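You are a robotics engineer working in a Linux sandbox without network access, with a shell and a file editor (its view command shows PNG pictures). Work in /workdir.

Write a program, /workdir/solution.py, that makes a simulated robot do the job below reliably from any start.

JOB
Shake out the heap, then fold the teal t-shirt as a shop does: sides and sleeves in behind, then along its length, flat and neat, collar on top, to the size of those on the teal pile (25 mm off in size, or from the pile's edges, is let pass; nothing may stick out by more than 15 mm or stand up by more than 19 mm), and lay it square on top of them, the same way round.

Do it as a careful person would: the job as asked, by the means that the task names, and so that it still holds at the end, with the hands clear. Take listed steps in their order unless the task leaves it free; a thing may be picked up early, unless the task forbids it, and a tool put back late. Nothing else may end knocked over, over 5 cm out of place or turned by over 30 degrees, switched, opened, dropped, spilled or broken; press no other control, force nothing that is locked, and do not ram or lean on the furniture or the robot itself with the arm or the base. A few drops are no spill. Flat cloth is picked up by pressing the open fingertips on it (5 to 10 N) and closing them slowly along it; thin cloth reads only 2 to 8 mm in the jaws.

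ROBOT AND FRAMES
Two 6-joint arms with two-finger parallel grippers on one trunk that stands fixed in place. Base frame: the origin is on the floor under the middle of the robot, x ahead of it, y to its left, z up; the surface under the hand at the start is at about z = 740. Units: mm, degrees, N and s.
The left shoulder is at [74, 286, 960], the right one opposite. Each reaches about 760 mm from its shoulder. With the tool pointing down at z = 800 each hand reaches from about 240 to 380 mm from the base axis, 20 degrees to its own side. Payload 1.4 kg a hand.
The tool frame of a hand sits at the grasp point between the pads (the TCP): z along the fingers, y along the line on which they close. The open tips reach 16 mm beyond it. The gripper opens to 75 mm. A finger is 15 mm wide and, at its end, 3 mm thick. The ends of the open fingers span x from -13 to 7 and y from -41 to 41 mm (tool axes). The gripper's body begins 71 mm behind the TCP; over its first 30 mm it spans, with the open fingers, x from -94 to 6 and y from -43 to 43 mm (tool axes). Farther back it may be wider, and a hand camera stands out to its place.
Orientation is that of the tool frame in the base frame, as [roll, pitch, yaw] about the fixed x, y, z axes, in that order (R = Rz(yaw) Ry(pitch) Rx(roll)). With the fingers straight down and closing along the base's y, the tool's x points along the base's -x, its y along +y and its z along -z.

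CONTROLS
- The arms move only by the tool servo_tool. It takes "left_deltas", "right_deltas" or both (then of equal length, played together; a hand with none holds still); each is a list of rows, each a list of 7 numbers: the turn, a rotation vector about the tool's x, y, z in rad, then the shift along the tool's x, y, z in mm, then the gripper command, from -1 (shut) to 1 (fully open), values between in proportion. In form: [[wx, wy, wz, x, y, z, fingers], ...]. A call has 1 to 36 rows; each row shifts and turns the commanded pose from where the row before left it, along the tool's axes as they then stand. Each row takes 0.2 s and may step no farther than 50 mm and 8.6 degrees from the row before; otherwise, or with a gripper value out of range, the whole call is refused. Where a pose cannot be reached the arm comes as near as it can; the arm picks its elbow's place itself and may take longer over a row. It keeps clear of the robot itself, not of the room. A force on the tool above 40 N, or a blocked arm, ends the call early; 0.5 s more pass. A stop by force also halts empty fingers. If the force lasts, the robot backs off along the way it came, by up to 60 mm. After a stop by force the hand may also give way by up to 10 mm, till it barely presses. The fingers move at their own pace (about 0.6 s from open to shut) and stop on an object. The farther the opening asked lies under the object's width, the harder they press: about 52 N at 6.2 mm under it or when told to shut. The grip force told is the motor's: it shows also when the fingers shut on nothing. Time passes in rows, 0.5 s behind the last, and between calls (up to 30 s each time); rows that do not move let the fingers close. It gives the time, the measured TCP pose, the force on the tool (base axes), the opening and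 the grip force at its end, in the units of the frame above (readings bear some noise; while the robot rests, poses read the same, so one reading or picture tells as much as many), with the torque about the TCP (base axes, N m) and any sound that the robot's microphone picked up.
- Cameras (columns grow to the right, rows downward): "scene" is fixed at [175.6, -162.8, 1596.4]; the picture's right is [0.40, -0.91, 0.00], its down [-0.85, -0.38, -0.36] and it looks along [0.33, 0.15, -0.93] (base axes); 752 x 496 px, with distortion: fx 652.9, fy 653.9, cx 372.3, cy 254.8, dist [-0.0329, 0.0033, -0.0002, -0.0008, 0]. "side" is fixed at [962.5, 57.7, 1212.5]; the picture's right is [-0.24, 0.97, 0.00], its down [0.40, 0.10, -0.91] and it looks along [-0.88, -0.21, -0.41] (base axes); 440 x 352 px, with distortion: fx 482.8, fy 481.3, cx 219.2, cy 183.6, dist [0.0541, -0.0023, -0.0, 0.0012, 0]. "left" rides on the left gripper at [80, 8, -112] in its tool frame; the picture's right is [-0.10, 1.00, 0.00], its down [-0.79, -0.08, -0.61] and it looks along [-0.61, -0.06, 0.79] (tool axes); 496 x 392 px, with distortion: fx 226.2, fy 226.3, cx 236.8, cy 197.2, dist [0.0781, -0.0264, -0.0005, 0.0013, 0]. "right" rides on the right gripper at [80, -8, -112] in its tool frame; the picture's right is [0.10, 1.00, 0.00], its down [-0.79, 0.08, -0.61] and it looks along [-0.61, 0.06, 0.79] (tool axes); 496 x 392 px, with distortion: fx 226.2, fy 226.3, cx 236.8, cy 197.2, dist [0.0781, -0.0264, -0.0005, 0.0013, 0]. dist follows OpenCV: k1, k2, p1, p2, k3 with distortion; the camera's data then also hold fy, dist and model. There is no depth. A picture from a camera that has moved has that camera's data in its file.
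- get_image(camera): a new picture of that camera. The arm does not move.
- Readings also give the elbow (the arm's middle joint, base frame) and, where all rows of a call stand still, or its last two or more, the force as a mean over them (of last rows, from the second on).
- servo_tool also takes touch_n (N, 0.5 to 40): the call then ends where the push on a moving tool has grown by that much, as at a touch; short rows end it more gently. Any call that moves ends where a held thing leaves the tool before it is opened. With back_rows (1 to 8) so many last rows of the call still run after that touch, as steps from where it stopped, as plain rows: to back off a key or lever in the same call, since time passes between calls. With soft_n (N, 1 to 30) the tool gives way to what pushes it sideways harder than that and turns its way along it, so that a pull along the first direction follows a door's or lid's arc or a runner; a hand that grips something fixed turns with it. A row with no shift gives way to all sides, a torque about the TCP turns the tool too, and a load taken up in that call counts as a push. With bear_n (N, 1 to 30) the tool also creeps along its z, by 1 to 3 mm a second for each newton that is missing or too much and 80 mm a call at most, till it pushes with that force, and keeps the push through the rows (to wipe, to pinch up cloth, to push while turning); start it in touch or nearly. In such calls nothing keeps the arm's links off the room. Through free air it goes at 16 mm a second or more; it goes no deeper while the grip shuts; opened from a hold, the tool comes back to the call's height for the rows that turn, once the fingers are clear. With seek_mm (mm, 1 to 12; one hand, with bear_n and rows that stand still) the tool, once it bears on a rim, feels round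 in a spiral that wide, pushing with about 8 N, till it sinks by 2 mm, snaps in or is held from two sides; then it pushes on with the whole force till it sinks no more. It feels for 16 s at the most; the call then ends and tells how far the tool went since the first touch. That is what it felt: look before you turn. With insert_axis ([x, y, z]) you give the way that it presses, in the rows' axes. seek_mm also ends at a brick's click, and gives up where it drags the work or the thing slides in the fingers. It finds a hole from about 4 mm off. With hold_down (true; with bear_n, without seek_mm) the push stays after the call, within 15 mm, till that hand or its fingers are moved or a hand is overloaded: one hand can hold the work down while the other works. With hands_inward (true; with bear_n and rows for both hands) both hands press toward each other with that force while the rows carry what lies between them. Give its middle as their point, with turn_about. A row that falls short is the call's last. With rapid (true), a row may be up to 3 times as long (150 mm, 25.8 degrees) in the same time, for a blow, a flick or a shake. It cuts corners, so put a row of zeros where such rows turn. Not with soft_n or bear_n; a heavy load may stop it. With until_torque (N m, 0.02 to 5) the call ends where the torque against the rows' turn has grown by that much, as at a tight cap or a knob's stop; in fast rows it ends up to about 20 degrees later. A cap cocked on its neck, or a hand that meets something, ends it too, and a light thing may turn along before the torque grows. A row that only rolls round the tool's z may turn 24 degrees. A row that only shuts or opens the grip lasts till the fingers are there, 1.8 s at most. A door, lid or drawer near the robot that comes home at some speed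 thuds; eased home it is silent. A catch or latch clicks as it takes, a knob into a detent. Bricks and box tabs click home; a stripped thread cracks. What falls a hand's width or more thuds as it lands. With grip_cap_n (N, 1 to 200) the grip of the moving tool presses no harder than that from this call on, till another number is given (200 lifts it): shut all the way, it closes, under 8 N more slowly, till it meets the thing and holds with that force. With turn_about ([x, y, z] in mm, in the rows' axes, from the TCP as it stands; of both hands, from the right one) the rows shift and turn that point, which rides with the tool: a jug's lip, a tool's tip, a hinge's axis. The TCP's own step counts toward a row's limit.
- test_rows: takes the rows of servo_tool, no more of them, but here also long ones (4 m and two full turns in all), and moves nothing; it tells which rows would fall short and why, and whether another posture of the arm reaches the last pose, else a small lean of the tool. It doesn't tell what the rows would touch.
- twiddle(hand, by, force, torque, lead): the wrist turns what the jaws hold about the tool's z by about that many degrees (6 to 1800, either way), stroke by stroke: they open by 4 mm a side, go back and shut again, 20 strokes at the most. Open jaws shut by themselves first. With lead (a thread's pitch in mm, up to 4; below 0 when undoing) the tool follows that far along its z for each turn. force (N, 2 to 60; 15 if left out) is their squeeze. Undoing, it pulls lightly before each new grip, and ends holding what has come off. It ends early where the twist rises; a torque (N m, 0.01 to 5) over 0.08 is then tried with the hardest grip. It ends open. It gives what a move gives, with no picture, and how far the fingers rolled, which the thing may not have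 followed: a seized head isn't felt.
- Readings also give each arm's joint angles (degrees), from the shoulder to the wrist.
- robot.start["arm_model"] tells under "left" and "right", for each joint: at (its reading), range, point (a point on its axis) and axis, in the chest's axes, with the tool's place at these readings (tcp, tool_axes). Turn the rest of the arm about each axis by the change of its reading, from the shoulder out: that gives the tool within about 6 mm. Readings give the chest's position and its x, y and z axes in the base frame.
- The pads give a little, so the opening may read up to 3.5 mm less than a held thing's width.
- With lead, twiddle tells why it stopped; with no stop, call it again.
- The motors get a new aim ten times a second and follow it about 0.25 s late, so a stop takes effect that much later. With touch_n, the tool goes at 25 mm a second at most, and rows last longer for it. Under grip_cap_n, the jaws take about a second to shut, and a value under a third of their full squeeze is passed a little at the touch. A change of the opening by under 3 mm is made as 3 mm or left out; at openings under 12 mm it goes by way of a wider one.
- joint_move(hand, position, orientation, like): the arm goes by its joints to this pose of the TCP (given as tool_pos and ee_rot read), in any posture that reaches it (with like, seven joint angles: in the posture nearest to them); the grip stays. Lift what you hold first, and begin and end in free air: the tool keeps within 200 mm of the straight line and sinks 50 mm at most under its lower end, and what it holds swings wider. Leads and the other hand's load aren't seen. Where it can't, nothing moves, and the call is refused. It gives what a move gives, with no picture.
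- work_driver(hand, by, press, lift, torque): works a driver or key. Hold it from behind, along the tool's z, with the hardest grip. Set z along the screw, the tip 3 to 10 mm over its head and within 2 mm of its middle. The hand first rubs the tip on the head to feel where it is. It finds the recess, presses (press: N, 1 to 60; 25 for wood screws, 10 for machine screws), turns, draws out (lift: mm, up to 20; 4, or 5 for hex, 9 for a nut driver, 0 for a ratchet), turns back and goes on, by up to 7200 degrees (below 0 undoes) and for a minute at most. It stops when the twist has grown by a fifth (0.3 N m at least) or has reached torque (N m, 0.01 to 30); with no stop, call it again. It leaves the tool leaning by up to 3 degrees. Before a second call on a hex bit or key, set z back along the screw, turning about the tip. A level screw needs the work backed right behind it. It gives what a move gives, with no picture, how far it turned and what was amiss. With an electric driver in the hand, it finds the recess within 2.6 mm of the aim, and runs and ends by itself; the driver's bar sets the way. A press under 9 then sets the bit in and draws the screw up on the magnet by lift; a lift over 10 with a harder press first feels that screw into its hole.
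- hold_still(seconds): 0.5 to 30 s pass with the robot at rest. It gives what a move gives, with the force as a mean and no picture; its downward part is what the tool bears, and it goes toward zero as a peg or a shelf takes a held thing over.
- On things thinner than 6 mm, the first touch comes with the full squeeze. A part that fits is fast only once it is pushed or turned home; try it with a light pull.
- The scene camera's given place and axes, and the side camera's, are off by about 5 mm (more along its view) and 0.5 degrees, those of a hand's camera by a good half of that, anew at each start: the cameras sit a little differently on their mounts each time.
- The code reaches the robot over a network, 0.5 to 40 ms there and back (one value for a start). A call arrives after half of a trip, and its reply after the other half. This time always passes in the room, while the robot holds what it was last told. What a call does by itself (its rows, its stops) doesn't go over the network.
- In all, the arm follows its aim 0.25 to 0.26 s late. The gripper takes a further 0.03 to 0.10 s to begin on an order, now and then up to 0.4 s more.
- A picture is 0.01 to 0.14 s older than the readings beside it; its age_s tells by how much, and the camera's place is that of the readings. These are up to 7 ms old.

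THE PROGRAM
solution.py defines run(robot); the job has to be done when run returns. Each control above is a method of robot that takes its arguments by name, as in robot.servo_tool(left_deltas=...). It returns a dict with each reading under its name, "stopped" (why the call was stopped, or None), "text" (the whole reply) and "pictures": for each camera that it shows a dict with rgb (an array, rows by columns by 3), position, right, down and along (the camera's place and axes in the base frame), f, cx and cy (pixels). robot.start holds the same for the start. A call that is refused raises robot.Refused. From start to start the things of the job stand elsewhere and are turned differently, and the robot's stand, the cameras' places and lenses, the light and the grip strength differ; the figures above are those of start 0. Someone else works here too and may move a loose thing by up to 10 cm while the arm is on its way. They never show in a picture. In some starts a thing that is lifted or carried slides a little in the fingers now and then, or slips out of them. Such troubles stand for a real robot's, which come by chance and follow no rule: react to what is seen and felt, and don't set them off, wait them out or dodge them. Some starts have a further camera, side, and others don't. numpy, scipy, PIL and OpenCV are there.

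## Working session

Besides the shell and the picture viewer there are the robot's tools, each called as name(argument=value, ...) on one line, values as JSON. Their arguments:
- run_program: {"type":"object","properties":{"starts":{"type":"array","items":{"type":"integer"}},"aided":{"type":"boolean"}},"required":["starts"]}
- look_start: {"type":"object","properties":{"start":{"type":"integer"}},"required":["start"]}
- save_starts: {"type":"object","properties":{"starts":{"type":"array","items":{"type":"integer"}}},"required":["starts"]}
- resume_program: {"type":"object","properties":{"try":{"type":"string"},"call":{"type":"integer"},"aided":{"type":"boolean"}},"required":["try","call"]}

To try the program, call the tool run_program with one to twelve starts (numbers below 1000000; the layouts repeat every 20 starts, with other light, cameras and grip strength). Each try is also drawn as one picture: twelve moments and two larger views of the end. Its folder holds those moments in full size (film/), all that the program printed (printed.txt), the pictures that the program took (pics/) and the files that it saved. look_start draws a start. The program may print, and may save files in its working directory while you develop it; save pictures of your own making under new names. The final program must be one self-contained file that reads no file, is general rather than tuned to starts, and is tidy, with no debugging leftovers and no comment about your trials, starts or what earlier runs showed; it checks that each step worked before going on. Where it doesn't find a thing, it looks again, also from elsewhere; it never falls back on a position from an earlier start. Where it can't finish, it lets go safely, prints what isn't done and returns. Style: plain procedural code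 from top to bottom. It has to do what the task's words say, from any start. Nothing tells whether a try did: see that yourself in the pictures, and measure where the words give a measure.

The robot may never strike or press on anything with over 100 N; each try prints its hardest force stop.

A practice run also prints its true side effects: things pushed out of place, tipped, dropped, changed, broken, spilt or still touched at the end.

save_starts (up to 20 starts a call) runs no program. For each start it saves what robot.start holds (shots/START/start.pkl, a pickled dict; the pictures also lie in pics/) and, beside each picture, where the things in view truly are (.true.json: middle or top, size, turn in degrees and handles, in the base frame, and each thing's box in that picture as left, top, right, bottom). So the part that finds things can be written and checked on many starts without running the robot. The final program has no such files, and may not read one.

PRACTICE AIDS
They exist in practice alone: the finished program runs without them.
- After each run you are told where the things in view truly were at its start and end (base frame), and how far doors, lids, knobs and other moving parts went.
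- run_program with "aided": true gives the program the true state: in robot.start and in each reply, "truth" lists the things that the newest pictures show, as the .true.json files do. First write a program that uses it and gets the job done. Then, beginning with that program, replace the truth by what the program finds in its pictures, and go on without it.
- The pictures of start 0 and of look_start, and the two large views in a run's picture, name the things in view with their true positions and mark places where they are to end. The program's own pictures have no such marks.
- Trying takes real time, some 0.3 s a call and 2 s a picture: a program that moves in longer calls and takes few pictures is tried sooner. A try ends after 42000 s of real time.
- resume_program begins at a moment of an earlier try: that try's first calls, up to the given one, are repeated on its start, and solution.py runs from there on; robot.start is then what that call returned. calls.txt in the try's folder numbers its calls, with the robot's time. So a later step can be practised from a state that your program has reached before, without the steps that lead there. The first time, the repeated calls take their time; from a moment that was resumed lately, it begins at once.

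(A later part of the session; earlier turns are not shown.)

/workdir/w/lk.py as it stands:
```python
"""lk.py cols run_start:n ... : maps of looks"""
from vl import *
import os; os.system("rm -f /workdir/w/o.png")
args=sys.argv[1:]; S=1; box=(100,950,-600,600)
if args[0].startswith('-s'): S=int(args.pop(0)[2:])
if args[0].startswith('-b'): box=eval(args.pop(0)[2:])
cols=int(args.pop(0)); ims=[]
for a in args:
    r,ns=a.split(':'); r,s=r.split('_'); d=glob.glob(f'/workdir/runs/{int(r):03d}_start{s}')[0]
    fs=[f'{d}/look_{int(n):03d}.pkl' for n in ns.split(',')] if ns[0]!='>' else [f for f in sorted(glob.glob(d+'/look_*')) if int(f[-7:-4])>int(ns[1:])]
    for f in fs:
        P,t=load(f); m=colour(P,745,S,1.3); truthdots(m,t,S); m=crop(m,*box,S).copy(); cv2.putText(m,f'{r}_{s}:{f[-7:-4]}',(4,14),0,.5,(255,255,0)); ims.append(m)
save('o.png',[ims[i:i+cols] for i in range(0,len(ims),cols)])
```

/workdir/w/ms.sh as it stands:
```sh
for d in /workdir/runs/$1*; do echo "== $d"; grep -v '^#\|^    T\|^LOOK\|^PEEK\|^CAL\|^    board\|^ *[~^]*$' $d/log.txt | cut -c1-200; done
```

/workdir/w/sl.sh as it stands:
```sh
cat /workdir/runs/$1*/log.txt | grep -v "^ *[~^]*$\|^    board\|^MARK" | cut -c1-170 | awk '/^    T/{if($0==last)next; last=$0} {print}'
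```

```bash
cd /workdir; sh w/sl.sh 064 | grep -v "^#.*w0.0$" | cut -c1-190 | tail -120; python3 w/lk.py -s1 -b150,1050,-750,350 4 '64_25:>100'
```

```text
#106 20r 145.5s 5  |l 253,254,1300 e4,-10,-8 F2,-2,-1 w4.4 |r 277,-378,1285 e3,6,-1 F0,3,1 w2.7
    T [[247, 250, 892], [262, 259, 1206], [253, -286, 1098], [279, -277, 805]] neck [276, -405, 1151] open 0.13 top 1298.0
#108 69r 150.0s 19  |l 772,268,818 e2,-5,3 F-8,1,2 w4.2 |r 785,-379,783 e-2,7,-1 F-4,1,1 w2.7
    T [[466, 259, 742], [761, 262, 746], [651, -280, 749], [373, -255, 741]] neck [702, -407, 742] open 0.72 top 790.0
#110 12r 151.2s 1  |l 773,270,823 e3,-4,8 F-2,1,1 w44.6 |r 786,-384,786 e-1,2,2 F-2,1,0 w45.2
#111 4r 152.9s 4  |l 770,273,962 e2,-0,-7 F5,-2,0 w44.6 |r 788,-384,930 e1,2,-8 F6,-0,-0 w45.2
#112 3r 155.5s 10R  |l 335,260,1114 e1,-2,3 F2,-0,2 w44.6 |r 344,-301,1120 e7,-1,9 F-1,-1,-1 w45.2
    T [[469, 258, 742], [767, 255, 747], [650, -280, 749], [373, -255, 741]] neck [702, -407, 742] open 0.79 top 771.0
LOOK 119
inspect [685.1 259.3   1.1] 1.0 [695.5 242.3   0.7] 1.0
print 0.0
sleeve [786.  201.8  -9.6] 0.6818181818181818 strip [706.1 262.8  -0.1] [ 167. -100.] [ 152. -500.]
#120 2r 166.4s 7R  |l 458,227,837 e4,-4,9 F1,1,2 w40.9 |r 357,-224,826 e2,0,5 F0,1,1 w40.9
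#121 3r 167.4s 2  |l 457,227,786 e3,-4,10 F-0,-0,1 w40.9 |r 357,-224,774 e2,1,5 F1,1,1 w40.9
#122 11r 168.5s 3  |l 460,230,762 e8,-4,17 F-2,0,6 w40.9 |r 358,-226,757 e4,-0,15 F-1,1,10 w40.9
#123 14r 169.7s 1  |l 468,229,763 e16,-5,19 F-0,-0,9 w2.3 |r 368,-225,757 e14,0,15 F-1,-0,9 w1.7
#124 52r 174.5s 20R  |l 619,229,788 e-1,-3,8 F-1,1,-0 w2.1 |r 713,-234,772 e-2,2,10 F0,-1,0 w1.7
    T [[602, 241, 763], [723, 263, 747], [622, -273, 745], [697, -218, 766]] neck [675, -397, 742] open 0.54 top 784.0
#126 12r 175.7s 1  |l 620,229,787 e1,-3,6 F-0,1,1 w44.5 |r 716,-234,774 e1,2,11 F1,0,-0 w45.2
#130 15r 177.0s 3R  |l 659,228,792 e1,-1,9 F-5,2,1 w44.5 |r 738,-235,774 e-0,1,1 F-5,-1,1 w45.2
#133 9r 177.9s 1  |l 659,228,792 e1,-1,9 F-2,0,0 w44.5 |r 738,-235,774 e-0,0,1 F-2,-1,0 w45.2
#134 22r 180.5s 10R  |l 657,242,951 e-1,-4,-13 F-2,-0,-2 w44.5 |r 740,-233,932 e1,3,-6 F1,1,-1 w45.2
#135 2r 182.6s 8R  |l 338,258,1116 e4,-3,4 F1,1,3 w44.5 |r 337,-295,1116 e-0,5,5 F2,-1,3 w45.2
    T [[622, 244, 749], [724, 263, 747], [622, -273, 745], [694, -207, 767]] neck [676, -397, 742] open 0.54 top 774.0
#136 2r 184.4s 6R  |r 593,-320,827 e4,3,9 F3,-1,1 w30.2
#137 4r 185.3s 2  |r 592,-321,775 e3,2,9 F-3,1,2 w30.2
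#138 12r 186.2s 2  |r 592,-322,760 e3,-0,18 F-4,1,2 w30.2
#139 85r 192.3s 27  |r 315,109,762 e6,-1,19 F0,-2,6 w30.0
#140 11r 193.3s 2  |r 314,110,762 e10,-1,19 F2,0,7 w30.0
#141 10r 194.2s 2  |r 316,109,767 e1,-1,4 F-1,-0,0 w30.2
#142 10r 195.9s 5  |r 320,109,936 e3,0,-7 F-4,-3,-2 w30.2
#143 3r 197.8s 7R  |r 335,-294,1112 e-2,6,1 F2,0,3 w30.2
    T [[747, 230, 749], [818, 153, 747], [365, 74, 745], [429, 8, 767]] neck [245, 17, 742] open 0.49 top 793.0
LOOK 150
chest [897.   27.5 -88.3] 0.8823529411764706
lane 130.0 {'left': -647.0, 'right': -649.5}
#151 4r 208.8s 8R  |l 252,137,830 e5,-1,7 F2,0,-0 w44.8 |r 263,-128,825 e4,3,5 F-0,0,1 w45.0
#152 6r 209.8s 2  |l 255,135,777 e7,-2,6 F0,-1,2 w44.8 |r 262,-129,771 e3,2,3 F1,0,2 w45.0
#153 15r 210.9s 3  |l 253,127,761 e10,-12,16 F-1,2,9 w44.8 |r 266,-127,755 e8,6,14 F-3,-3,19 w45.0
#154 14r 212.1s 1  |l 257,123,763 e15,-16,18 F1,1,7 w2.1 |r 278,-120,756 e21,13,14 F-0,-2,12 w1.7
#155 58r 216.0s 16R  |l 586,151,817 e2,-4,7 F-7,2,-0 w1.9 |r 600,-111,811 e3,4,12 F-1,1,1 w1.7
    T [[750, 229, 749], [819, 151, 747], [492, 85, 795], [491, 29, 767]] neck [597, 35, 771] open 0.32 top 816.0
#158 23r 217.4s 3  |l 590,146,777 e7,-5,23 F1,-0,6 w1.9 |r 602,-107,759 e4,4,16 F-6,-0,2 w1.7
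    T [[751, 229, 749], [820, 151, 747], [502, 86, 795], [494, 29, 769]] neck [599, 37, 757] open 0.32 top 801.0
#161 49r 219.9s 9  |l 398,170,779 e37,-13,23 F4,-0,5 w1.9 |r 399,-66,758 e23,10,13 F3,0,4 w1.7
    T [[605, 236, 749], [660, 147, 747], [327, 126, 793], [314, 70, 768]] neck [418, 68, 760] open 0.32 top 799.0
#164 19r 221.0s 2  |l 400,168,782 e2,-2,4 F-3,1,2 w1.9 |r 401,-65,762 e2,1,4 F-1,-2,1 w1.7
    T [[605, 236, 749], [660, 147, 747], [324, 125, 794], [313, 69, 767]] neck [421, 69, 754] open 0.32 top 799.0
PEEK 165
hem [639.6 198.  -66.3] 0.6623376623376623 -59.97048358943388 [700.7  71.5 -87.1]
#166 55r 224.2s 11  |l 476,254,827 e-1,-6,5 F-2,0,-1 w1.9 |r 610,20,809 e-1,2,6 F-6,-2,1 w1.7
    T [[603, 237, 749], [659, 148, 747], [446, 160, 767], [410, 89, 761]] neck [557, 164, 795] open 0.29 top 816.0
#169 29r 226.1s 6R  |l 486,251,775 e6,-3,18 F-3,0,8 w1.9 |r 615,26,758 e8,4,18 F0,-0,2 w1.7
    T [[608, 238, 750], [662, 154, 747], [450, 161, 762], [412, 91, 761]] neck [557, 165, 772] open 0.29 top 791.0
#172 47r 228.6s 9R  |l 341,88,783 e32,-12,22 F3,1,6 w1.9 |r 466,-102,760 e19,12,14 F1,1,5 w1.7
    T [[480, 91, 749], [523, 8, 749], [316, 25, 767], [274, -41, 761]] neck [427, 24, 765] open 0.27 top 791.0
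#175 16r 229.7s 2  |l 343,87,787 e2,-2,4 F-2,2,1 w1.9 |r 467,-100,766 e2,2,6 F-2,-0,0 w1.7
    T [[480, 91, 749], [523, 5, 747], [316, 25, 767], [273, -41, 761]] neck [429, 26, 764] open 0.28 top 791.0
#176 71r 233.8s 16  |l 504,207,796 e4,-6,9 F-0,-0,1 w1.9 |r 634,-24,777 e1,3,9 F-8,-1,1 w1.7
    T [[493, 107, 749], [539, 16, 746], [468, 114, 767], [410, 55, 757]] neck [586, 119, 757] open 0.3 top 781.0
#179 19r 235.3s 1  |l 504,208,794 e4,-5,7 F0,0,0 w45.4 |r 633,-24,777 e1,3,9 F-1,-0,0 w45.4
#182 9r 236.1s 1  |l 504,208,794 e4,-5,7 F-0,-0,1 w45.4 |r 633,-24,777 e1,3,9 F-1,0,-0 w45.4
#183 18r 237.7s 4  |l 499,209,955 e-2,-3,-6 F-2,-1,-2 w45.4 |r 635,-28,941 e1,-1,0 F3,0,1 w45.4
#184 2r 239.8s 8R  |l 337,257,1114 e3,-4,3 F2,-0,2 w45.4 |r 340,-296,1110 e3,4,-1 F1,0,1 w45.4
    T [[493, 106, 749], [539, 15, 747], [467, 113, 767], [410, 55, 757]] neck [590, 124, 742] open 0.31 top 781.0
LOOK 191
packet [263.4 -49.6  27.4] (384.83089936516546, 275.5) [305.8 390.8]
#192 2r 250.3s 6R  |l 225,100,842 e1,-2,7 F-3,1,1 w44.8 |r 365,-178,839 e0,1,3 F-0,-1,1 w44.3
#193 1r 251.3s 2  |l 226,102,787 e3,-0,7 F-1,-1,2 w44.8 |r 364,-178,787 e-1,1,2 F-2,1,2 w44.3
#194 11r 252.4s 3  |l 226,102,761 e3,-0,18 F1,6,12 w44.5 |r 365,-178,769 e0,1,21 F-3,-4,7 w44.1
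#195 43r 255.4s 12R  |l 234,79,765 e-1,-1,6 F1,2,2 w44.6 |r 355,-153,769 e1,-0,2 F-0,-1,-0 w44.3
#198 44r 258.6s 12  |l 251,55,771 e0,-1,8 F-1,1,2 w44.8 |r 346,-129,768 e3,-2,2 F2,-2,-0 w44.3
#201 22r 260.0s 1  |l 252,55,768 e1,-0,5 F-1,-0,1 w3.6 |r 344,-128,767 e1,-0,1 F2,-1,-0 w5.9
grips {'left': array([ 35. , 106.5, 742.4]), 'right': array([  35.2, -108.6,  745.3])}
#202 38r 262.0s 7  |l 284,110,760 e-4,-5,4 F-0,-1,-0 w3.6 |r 304,-121,759 e7,1,4 F-0,2,1 w5.9
    T [[512, 80, 749], [532, -20, 747], [491, 92, 768], [422, 49, 758]] neck [608, 74, 742] open 0.29 top 784.0
#205 68r 265.9s 15  |l 638,109,780 e-1,-6,13 F-6,-1,3 w3.6 |r 653,-116,764 e1,4,14 F3,1,0 w5.9
    T [[850, 82, 749], [868, -18, 747], [829, 95, 767], [758, 55, 758]] neck [945, 72, 742] open 0.28 top 789.0
#208 16r 266.9s 1  |l 640,108,783 e0,-7,17 F-3,0,2 w29.6 |r 654,-120,764 e2,0,14 F-2,1,0 w29.8
#209 26r 268.7s 6  |l 627,179,822 e0,-5,-4 F0,-0,-2 w29.6 |r 645,-186,800 e1,4,-6 F2,0,-2 w29.8
#212 2r 270.6s 6R  |l 415,198,1036 e6,-5,-5 F1,-0,0 w29.6 |r 416,-204,1032 e3,2,-1 F2,0,2 w29.8
#215 2r 272.1s 4R  |l 337,258,1110 e3,-3,-1 F-1,1,-1 w29.6 |r 335,-298,1110 e-2,2,-1 F-1,0,-2 w29.8
    T [[852, 83, 749], [868, -18, 747], [831, 95, 768], [759, 57, 758]] neck [946, 72, 742] open 0.3 top 781.0
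LOOK 222
packet [595.7  -2.7  11.8] (357.63396362758033, 277.0) [307.2 369.8]
board [ 369.2 -599.7   -0.8] goal [385.  -50.6  11.8]
LOOK 234
board [ 369.6 -388.5    3.3] goal [385.  -50.6  11.8]
LOOK 246
board [ 376.  -173.8    6.2] goal [385.  -50.6  11.8]
LOOK 258
LOOK 265
packet [601.   -2.3  12. ] (356.5050199488493, 277.5) [306.5 373.5]
#266 3r 347.8s 7R  |l 587,157,864 e3,-3,11 F0,-0,1 w44.6 |r 669,-157,844 e8,-3,13 F-1,-0,0 w45.0
#267 1r 348.7s 2  |l 583,158,812 e-0,-3,10 F-4,0,2 w44.6 |r 665,-156,785 e4,-2,6 F-1,0,2 w45.0
#268 2r 349.9s 3  |l 586,156,785 e3,-5,20 F-6,2,6 w44.5 |r 665,-156,765 e4,-2,23 F-5,-1,3 w45.0
#269 8r 351.7s 6  |l 590,129,790 e-1,-4,6 F-1,1,-0 w44.6 |r 665,-128,777 e7,-1,14 F0,0,1 w45.0
#272 22r 353.1s 4  |l 602,105,794 e2,-0,9 F-3,-0,2 w44.6 |r 659,-102,770 e4,-3,8 F2,0,-0 w45.0
#275 21r 354.4s 1  |l 602,105,794 e2,-0,9 F-2,1,0 w6.3 |r 660,-102,771 e4,-3,8 F-4,-0,2 w6.3
grips {'left': array([ 36.2, 107.7, 744.3]), 'right': array([  37.5, -113.1,  746.8])}
#276 30r 355.9s 5  |l 586,114,851 e3,-3,-1 F2,-0,-2 w6.3 |r 646,-121,821 e-3,1,-10 F5,0,-2 w6.3
    T [[829, 65, 749], [839, -36, 746], [808, 80, 767], [734, 46, 758]] neck [925, 48, 742] open 0.29 top 836.0
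#279 56r 358.9s 11  |l 361,62,849 e2,-4,2 F2,-0,-2 w6.3 |r 411,-171,823 e1,2,-1 F1,1,-2 w6.3
    T [[615, -7, 748], [614, -106, 748], [598, 13, 785], [540, -14, 806]] neck [701, -30, 742] open 0.28 top 836.0
#282 75r 361.6s 9R  |l 214,21,834 e8,-8,9 F0,2,2 w6.1 |r 249,-190,825 e6,3,6 F0,1,1 w6.3
    T [[471, -37, 796], [466, -134, 793], [435, -18, 812], [371, -44, 806]] neck [556, -58, 789] open 0.29 top 842.0
#285 24r 362.6s 1  |l 212,22,833 e6,-7,8 F0,2,1 w30.0 |r 248,-191,824 e5,2,6 F0,-0,0 w30.2
#286 23r 364.5s 6R  |l 194,98,870 e3,-5,2 F3,-0,-1 w30.0 |r 244,-258,872 e-2,1,-1 F0,1,-1 w30.2
#289 2r 366.4s 6R  |l 412,118,1047 e-1,-4,6 F-4,-0,-3 w30.0 |r 414,-285,1040 e-2,1,4 F-4,1,-2 w30.2
#292 2r 368.0s 4R  |l 332,258,1115 e-3,-3,4 F2,-1,1 w30.0 |r 336,-300,1114 e-1,0,3 F1,-1,2 w30.2
    T [[471, -37, 796], [466, -134, 793], [435, -18, 812], [371, -44, 806]] neck [556, -58, 789] open 0.3 top 829.0
board [382.3 -57.    7.3] goal [ 342.4 -550.3  -11.7]
LOOK 304
    T [[451, -260, 796], [443, -357, 793], [416, -239, 812], [351, -264, 806]] neck [536, -283, 789] open 0.3 top 829.0
board [ 361.2 -276.2    5.5] goal [ 342.4 -550.3  -11.7]
LOOK 316
    T [[413, -489, 796], [387, -582, 793], [383, -461, 812], [314, -473, 806]] neck [492, -527, 789] open 0.3 top 829.0
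board [ 321.1 -489.6   -5.4] goal [ 342.4 -550.3  -11.7]
LOOK 328
    T [[429, -553, 796], [400, -645, 793], [400, -524, 812], [331, -534, 806]] neck [507, -594, 789] open 0.3 top 829.0
```

View /workdir/w/o.png

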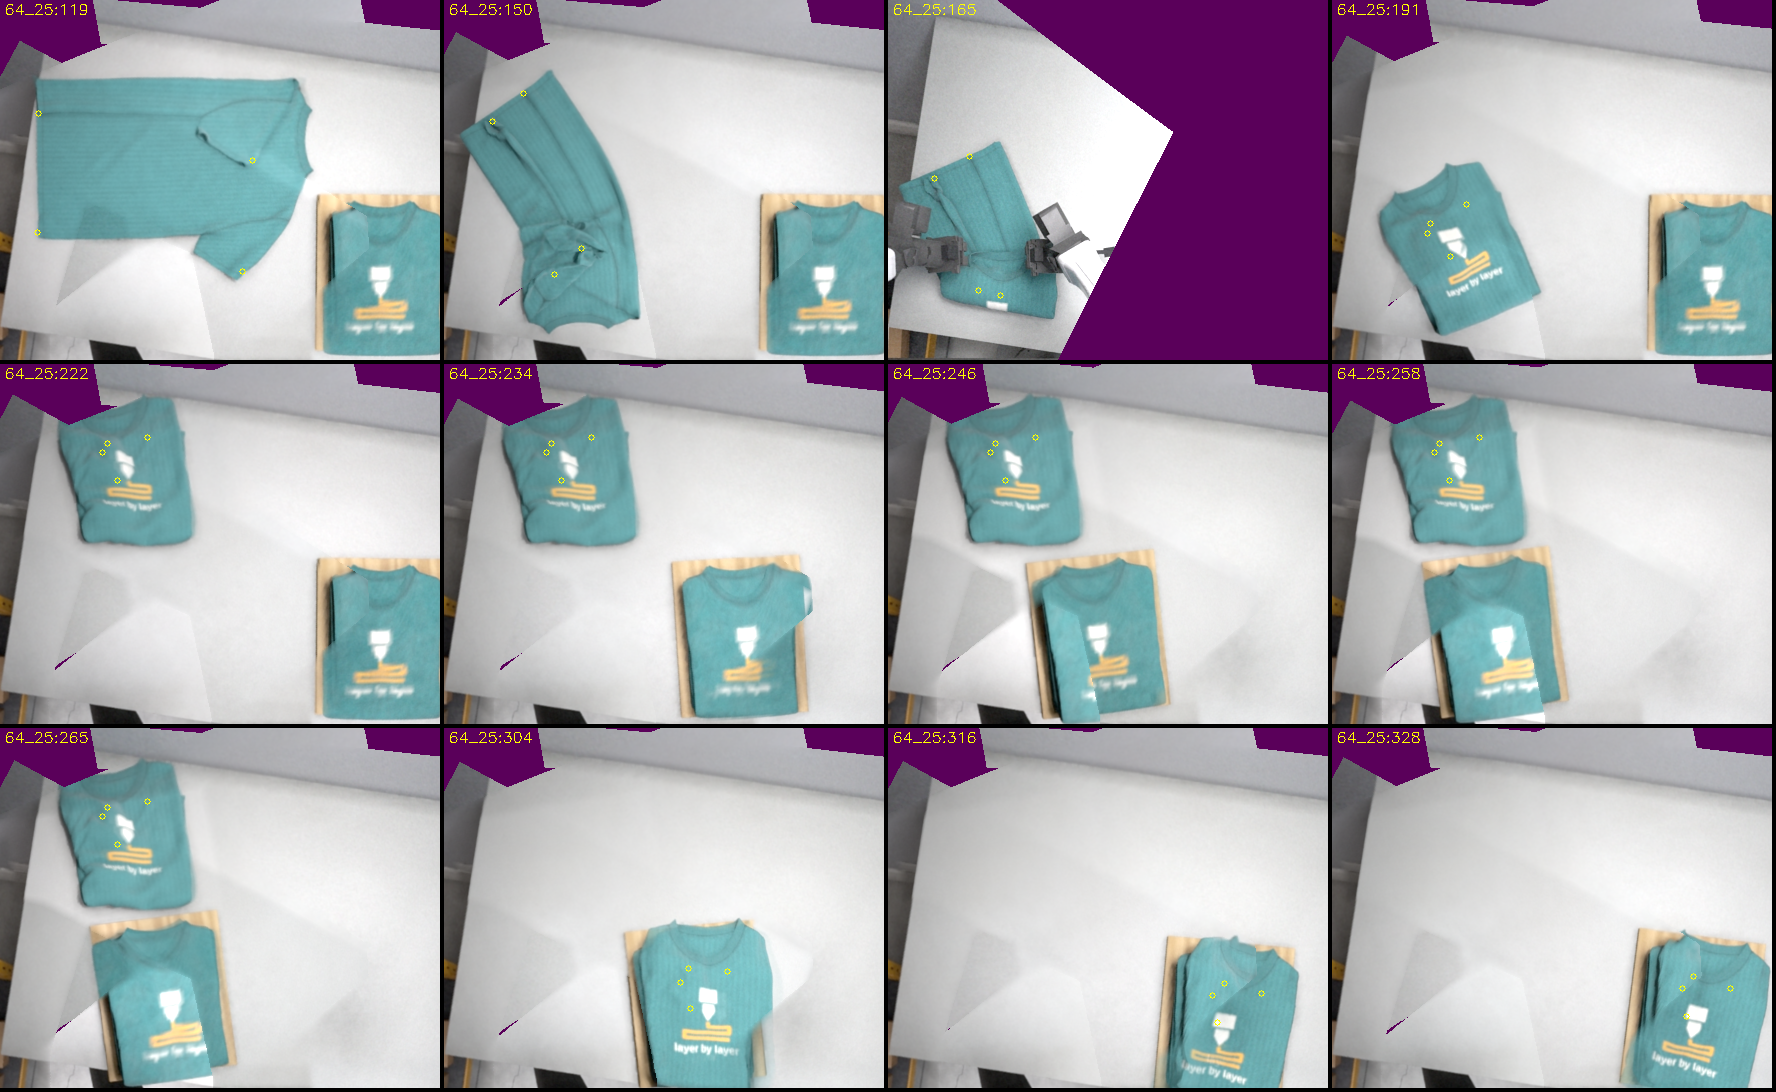

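View /workdir/runs/064_start25/film.png

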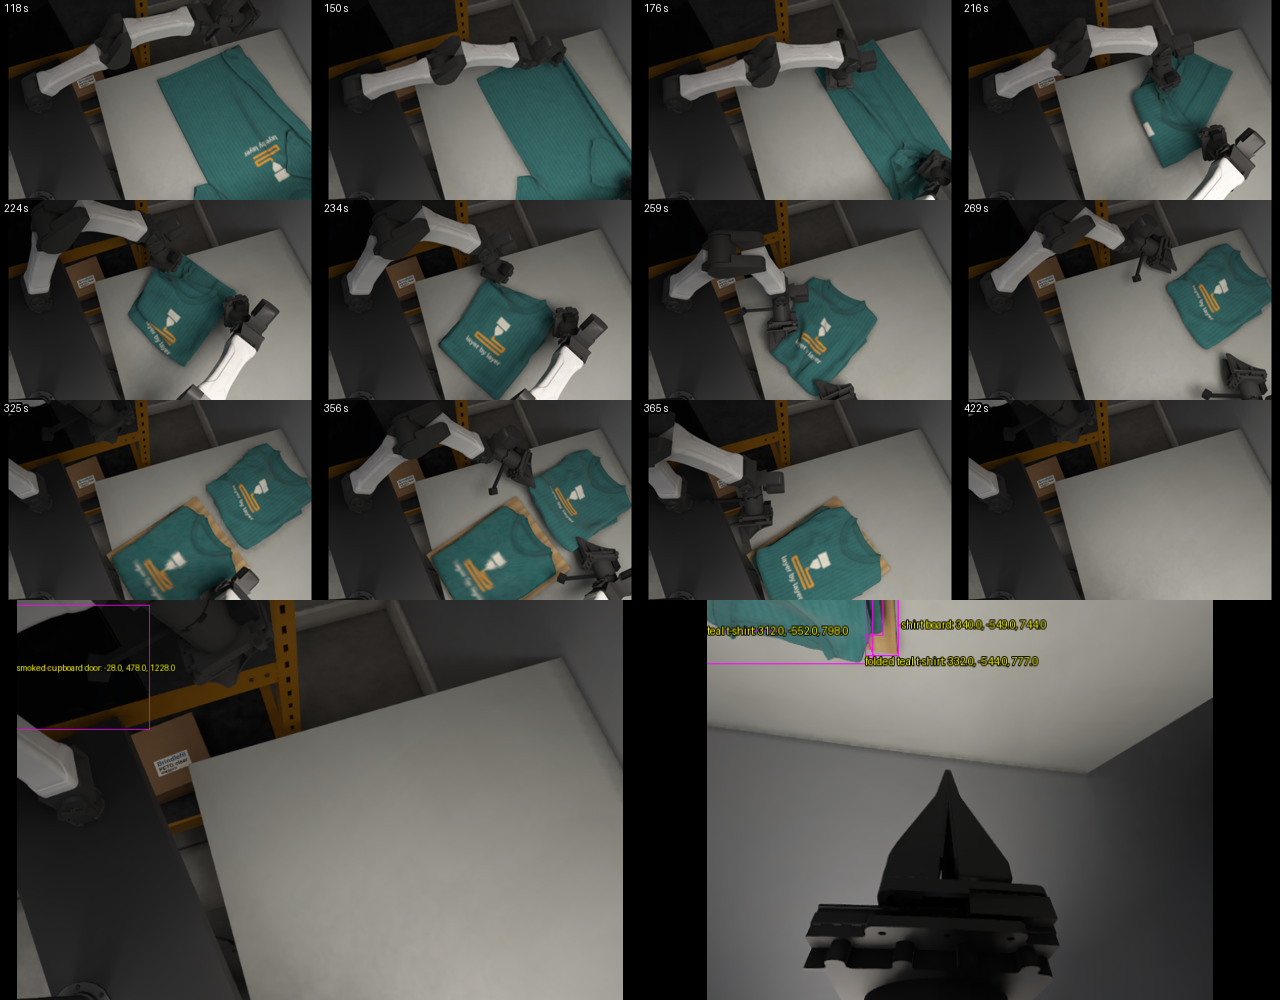

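```bash
cd /workdir && grep -h MARK runs/064*/printed.txt runs/065*/printed.txt | tr '\n' ';'; echo; sh w/ms.sh 065 | cut -c1-200 | tail -60; python3 w/lk.py -s1 -b150,1050,-750,500 4 '65_32:>10'; ls runs/064*/ runs/064*/film | tr '\n' ' '
```

```text
== /workdir/runs/065_start32
[445. 290.   0.]
MARK cal 22 05:12:23
room [ 519.9 -594.2    0. ] 647.0553501136449
board [ 546.3 -382.5   13.3] goal [ 519.9 -594.2    0. ]
MARK make_room 34 05:12:57
MARK take_heap 46 05:13:43
diagonal 716.2267131882857
diagonal 786.3863448764557
lay 740 75 786.3863448764557
lay 270 490 786.3863448764557
sleeve [998.4 268.7 -48.5] 1.0
print 0.0
MARK take_one_side 108 05:36:46
side 558.5253042499119
side 558.7036090720912
side 547.4180917886575
lay 815 100 547.4180917886575
lay 280 620 547.4180917886575
MARK spread_out 130 05:41:49
inspect [725.8 207.4   1.3] 0.576271186440678 [743.3 290.3   2.7] 0.8222222222222222
print 0.3275862068965517
lay 795 45 595.0737905366188
lay 270 545 595.0737905366188
MARK fold_first_side 150 05:45:38
inspect [580.2 297.8  18.3] 0.7457627118644068 [684.8 307.    1.1] 0.8222222222222222
print 0.0
sleeve [777.2 276.9  -6.3] 0.5 strip [570.4 305.8  14.1] [ 133.5 -100. ] [ 153. -500.]
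MARK fold_second_side 173 05:47:46
MARK swing_round 181 05:49:32
chest [889.  -56.1 -98.2] 0.788235294117647
lane 122.25 {'left': -639.0, 'right': -655.0}
hem [633.4 184.4 -77. ] 0.5454545454545454 -64.70861259941799 [694.9  41.1 -95.2]
MARK fold_length 222 05:54:25
Traceback (most recent call last):
  File "solution.py", line 13, in run
    return steps(*ALL)
  File "solution.py", line 7, in steps
    for f in fs: f(); mark(f.__name__)
  File "/workdir/w/parts/d_shirt.py", line 429, in push_away
    packet, (_, width) = find_packet(look())
  File "/workdir/w/parts/d_shirt.py", line 383, in find_packet
    pose = centred(field, np.array([*points.mean(0), turn]), (110, -110))
  File "/workdir/w/parts/d_shirt.py", line 314, in centred
    low, high = (placed((np.mean(side_edges(field, pose, y)), y), pose) for y in stations)
  File "/workdir/w/parts/d_shirt.py", line 314, in <genexpr>
    low, high = (placed((np.mean(side_edges(field, pose, y)), y), pose) for y in stations)
  File "/workdir/w/parts/d_shirt.py", line 297, in side_edges
    FOLD + edge_at(field, pose, (FOLD, y - 30), (FOLD, y + 30)))
  File "/workdir/w/parts/d_shirt.py", line 81, in edge_at
    raise Trouble("an edge of the shirt is not where it should be")
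a_motion.Trouble: an edge of the shirt is not where it should be
runs/064_start25/: calls.txt film film.png log.txt look_098.pkl look_119.pkl look_150.pkl look_165.pkl look_191.pkl look_222.pkl look_234.pkl look_246.pkl look_258.pkl look_265.pkl look_304.pkl look_316.pkl look_328.pkl pics printed.txt snap_107_side.png snap_109_side.png snap_125_side.png snap_127_side.png snap_128_left.png snap_129_right.png snap_131_side.png snap_132_left.png snap_156_side.png snap_157_scene.png snap_159_side.png snap_160_scene.png snap_162_side.png snap_163_scene.png snap_167_side.png snap_168_scene.png snap_170_side.png snap_171_scene.png snap_173_side.png snap_174_scene.png snap_177_side.png snap_178_scene.png snap_180_side.png snap_181_scene.png snap_196_side.png snap_197_scene.png snap_199_side.png snap_200_scene.png snap_203_side.png snap_204_scene.png snap_206_side.png snap_207_scene.png snap_210_side.png snap_211_scene.png snap_213_side.png snap_214_scene.png snap_270_side.png snap_271_scene.png snap_273_side.png snap_274_scene.png snap_277_side.png snap_278_scene.png snap_280_side.png snap_281_scene.png snap_283_side.png snap_284_scene.png snap_287_side.png snap_288_scene.png snap_290_side.png snap_291_scene.png solution.py st  runs/064_start25/film: 00_118s.png 01_150s.png 02_176s.png 03_216s.png 04_224s.png 05_234s.png 06_259s.png 07_269s.png 08_325s.png 09_356s.png 10_365s.png 11_422s.png 
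```

View /workdir/w/o.png

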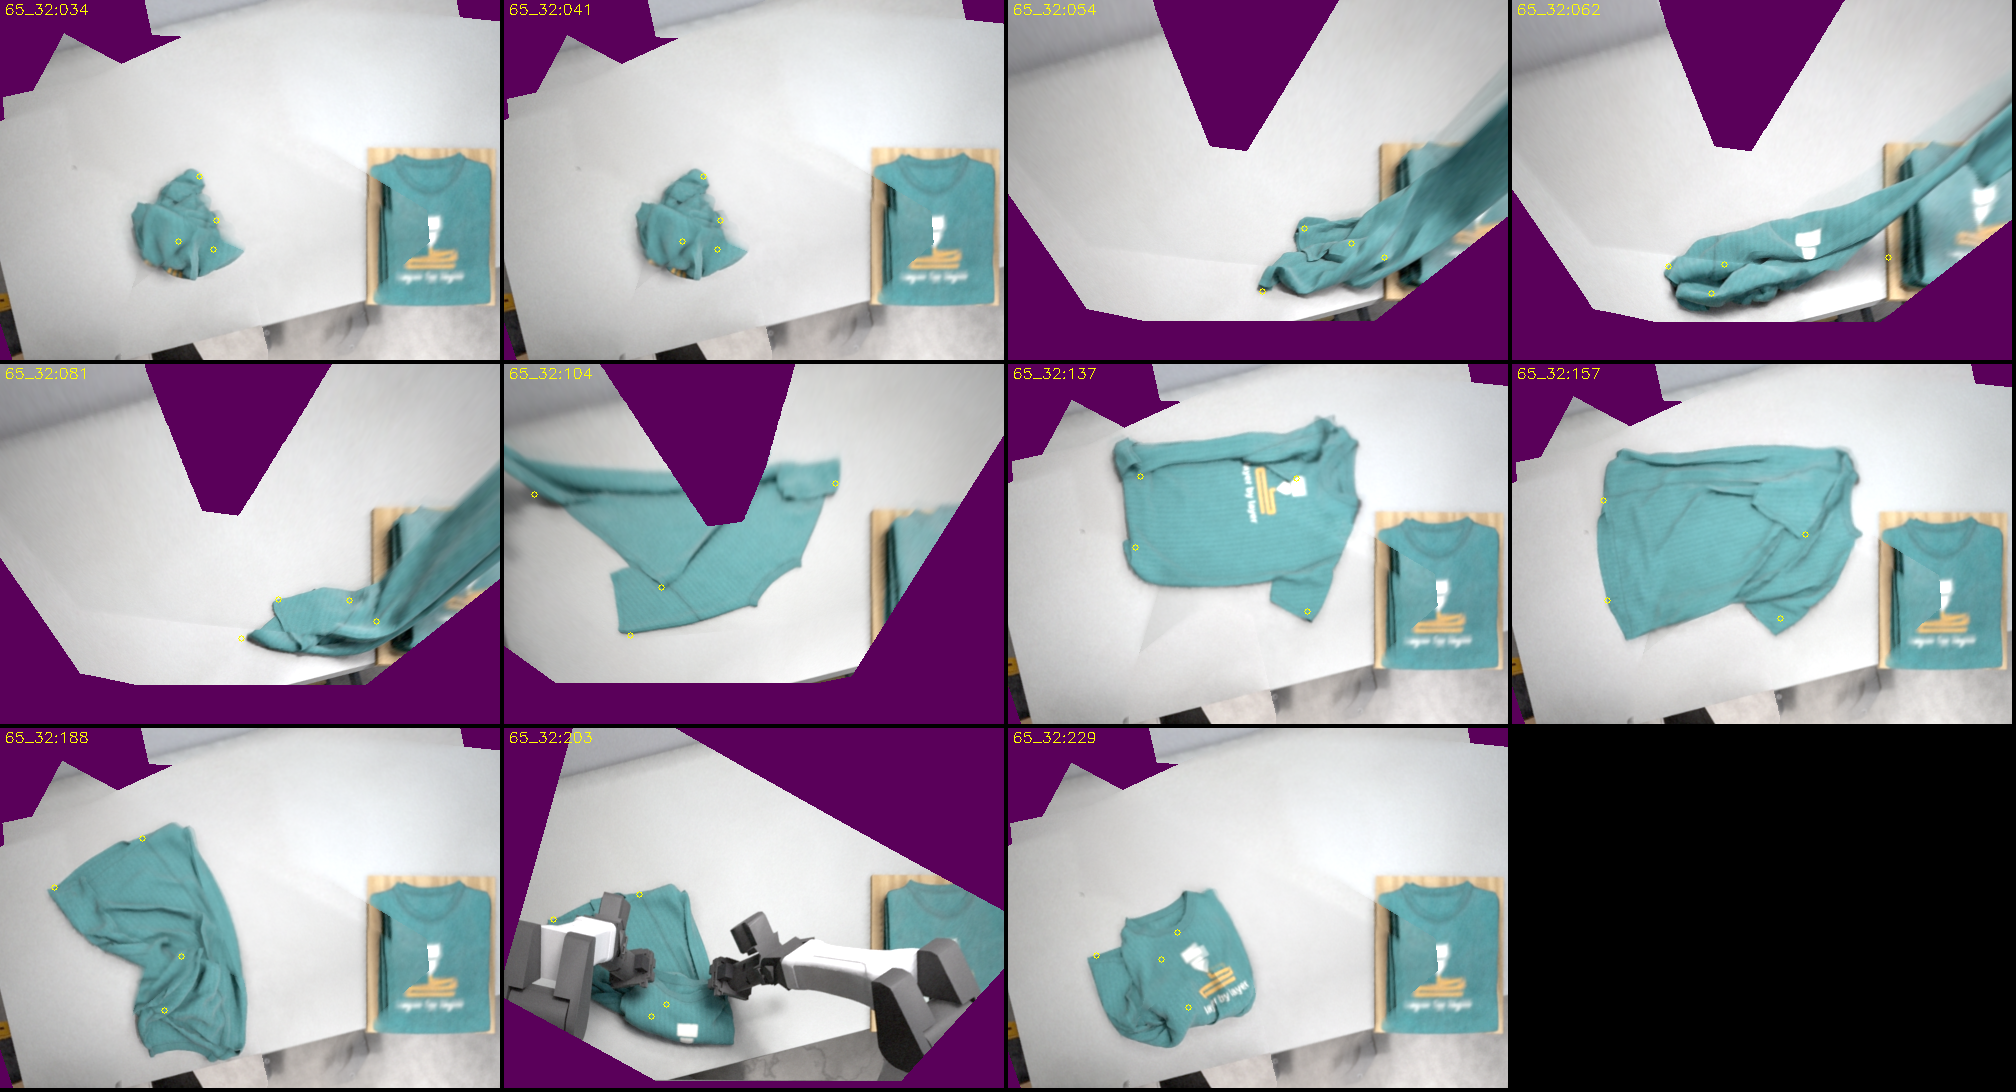

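```bash
cd /workdir && sh w/sl.sh 065 | cut -c1-170 | awk '/^#42 /,/^#131 /' | grep -v "^#.*w0.0 |.*w0.0$" | head -95; python3 w/sn.py 5 400 '065*/snap_0*' '065*/snap_1[0-4]*' ; cat w/sn.py
```

```text
"""sn.py cols scale files...: crops round the teal"""
import sys,glob,cv2,numpy as np
cols,S=int(sys.argv[1]),int(sys.argv[2]); fs=sum([sorted(glob.glob('/workdir/runs/'+a)) for a in sys.argv[3:]],[]); ims=[]
for f in fs:
    im=cv2.imread(f); b,g,r=cv2.GaussianBlur(im,(0,0),2).astype(float).transpose(2,0,1); m=((g-r)/(g+r+20)>.2).astype(np.uint8)
    n,l,st,_=cv2.connectedComponentsWithStats(m); x,y,w,h=st[1+st[1:,4].argmax()][:4] if n>1 else (0,0,*im.shape[1::-1])
    s=int(max(w,h)*1.15+20); c=cv2.getRectSubPix(cv2.copyMakeBorder(im,400,400,400,400,0),(s,s),(400+x+w/2,400+y+h/2)); c=cv2.resize(c,(S,S),interpolation=cv2.INTER_CUBIC)
    c=(255*(c/255)**.7).astype(np.uint8); cv2.putText(c,f.split('/')[3][:3]+' '+f.split('/')[-1][5:-4],(4,14),0,.5,(0,255,255)); ims.append(c)
ims+=[ims[0]*0]*(-len(ims)%cols)
cv2.imwrite('/workdir/w/o2.png',np.vstack([np.hstack(ims[i:i+cols]) for i in range(0,len(ims),cols)]))
```

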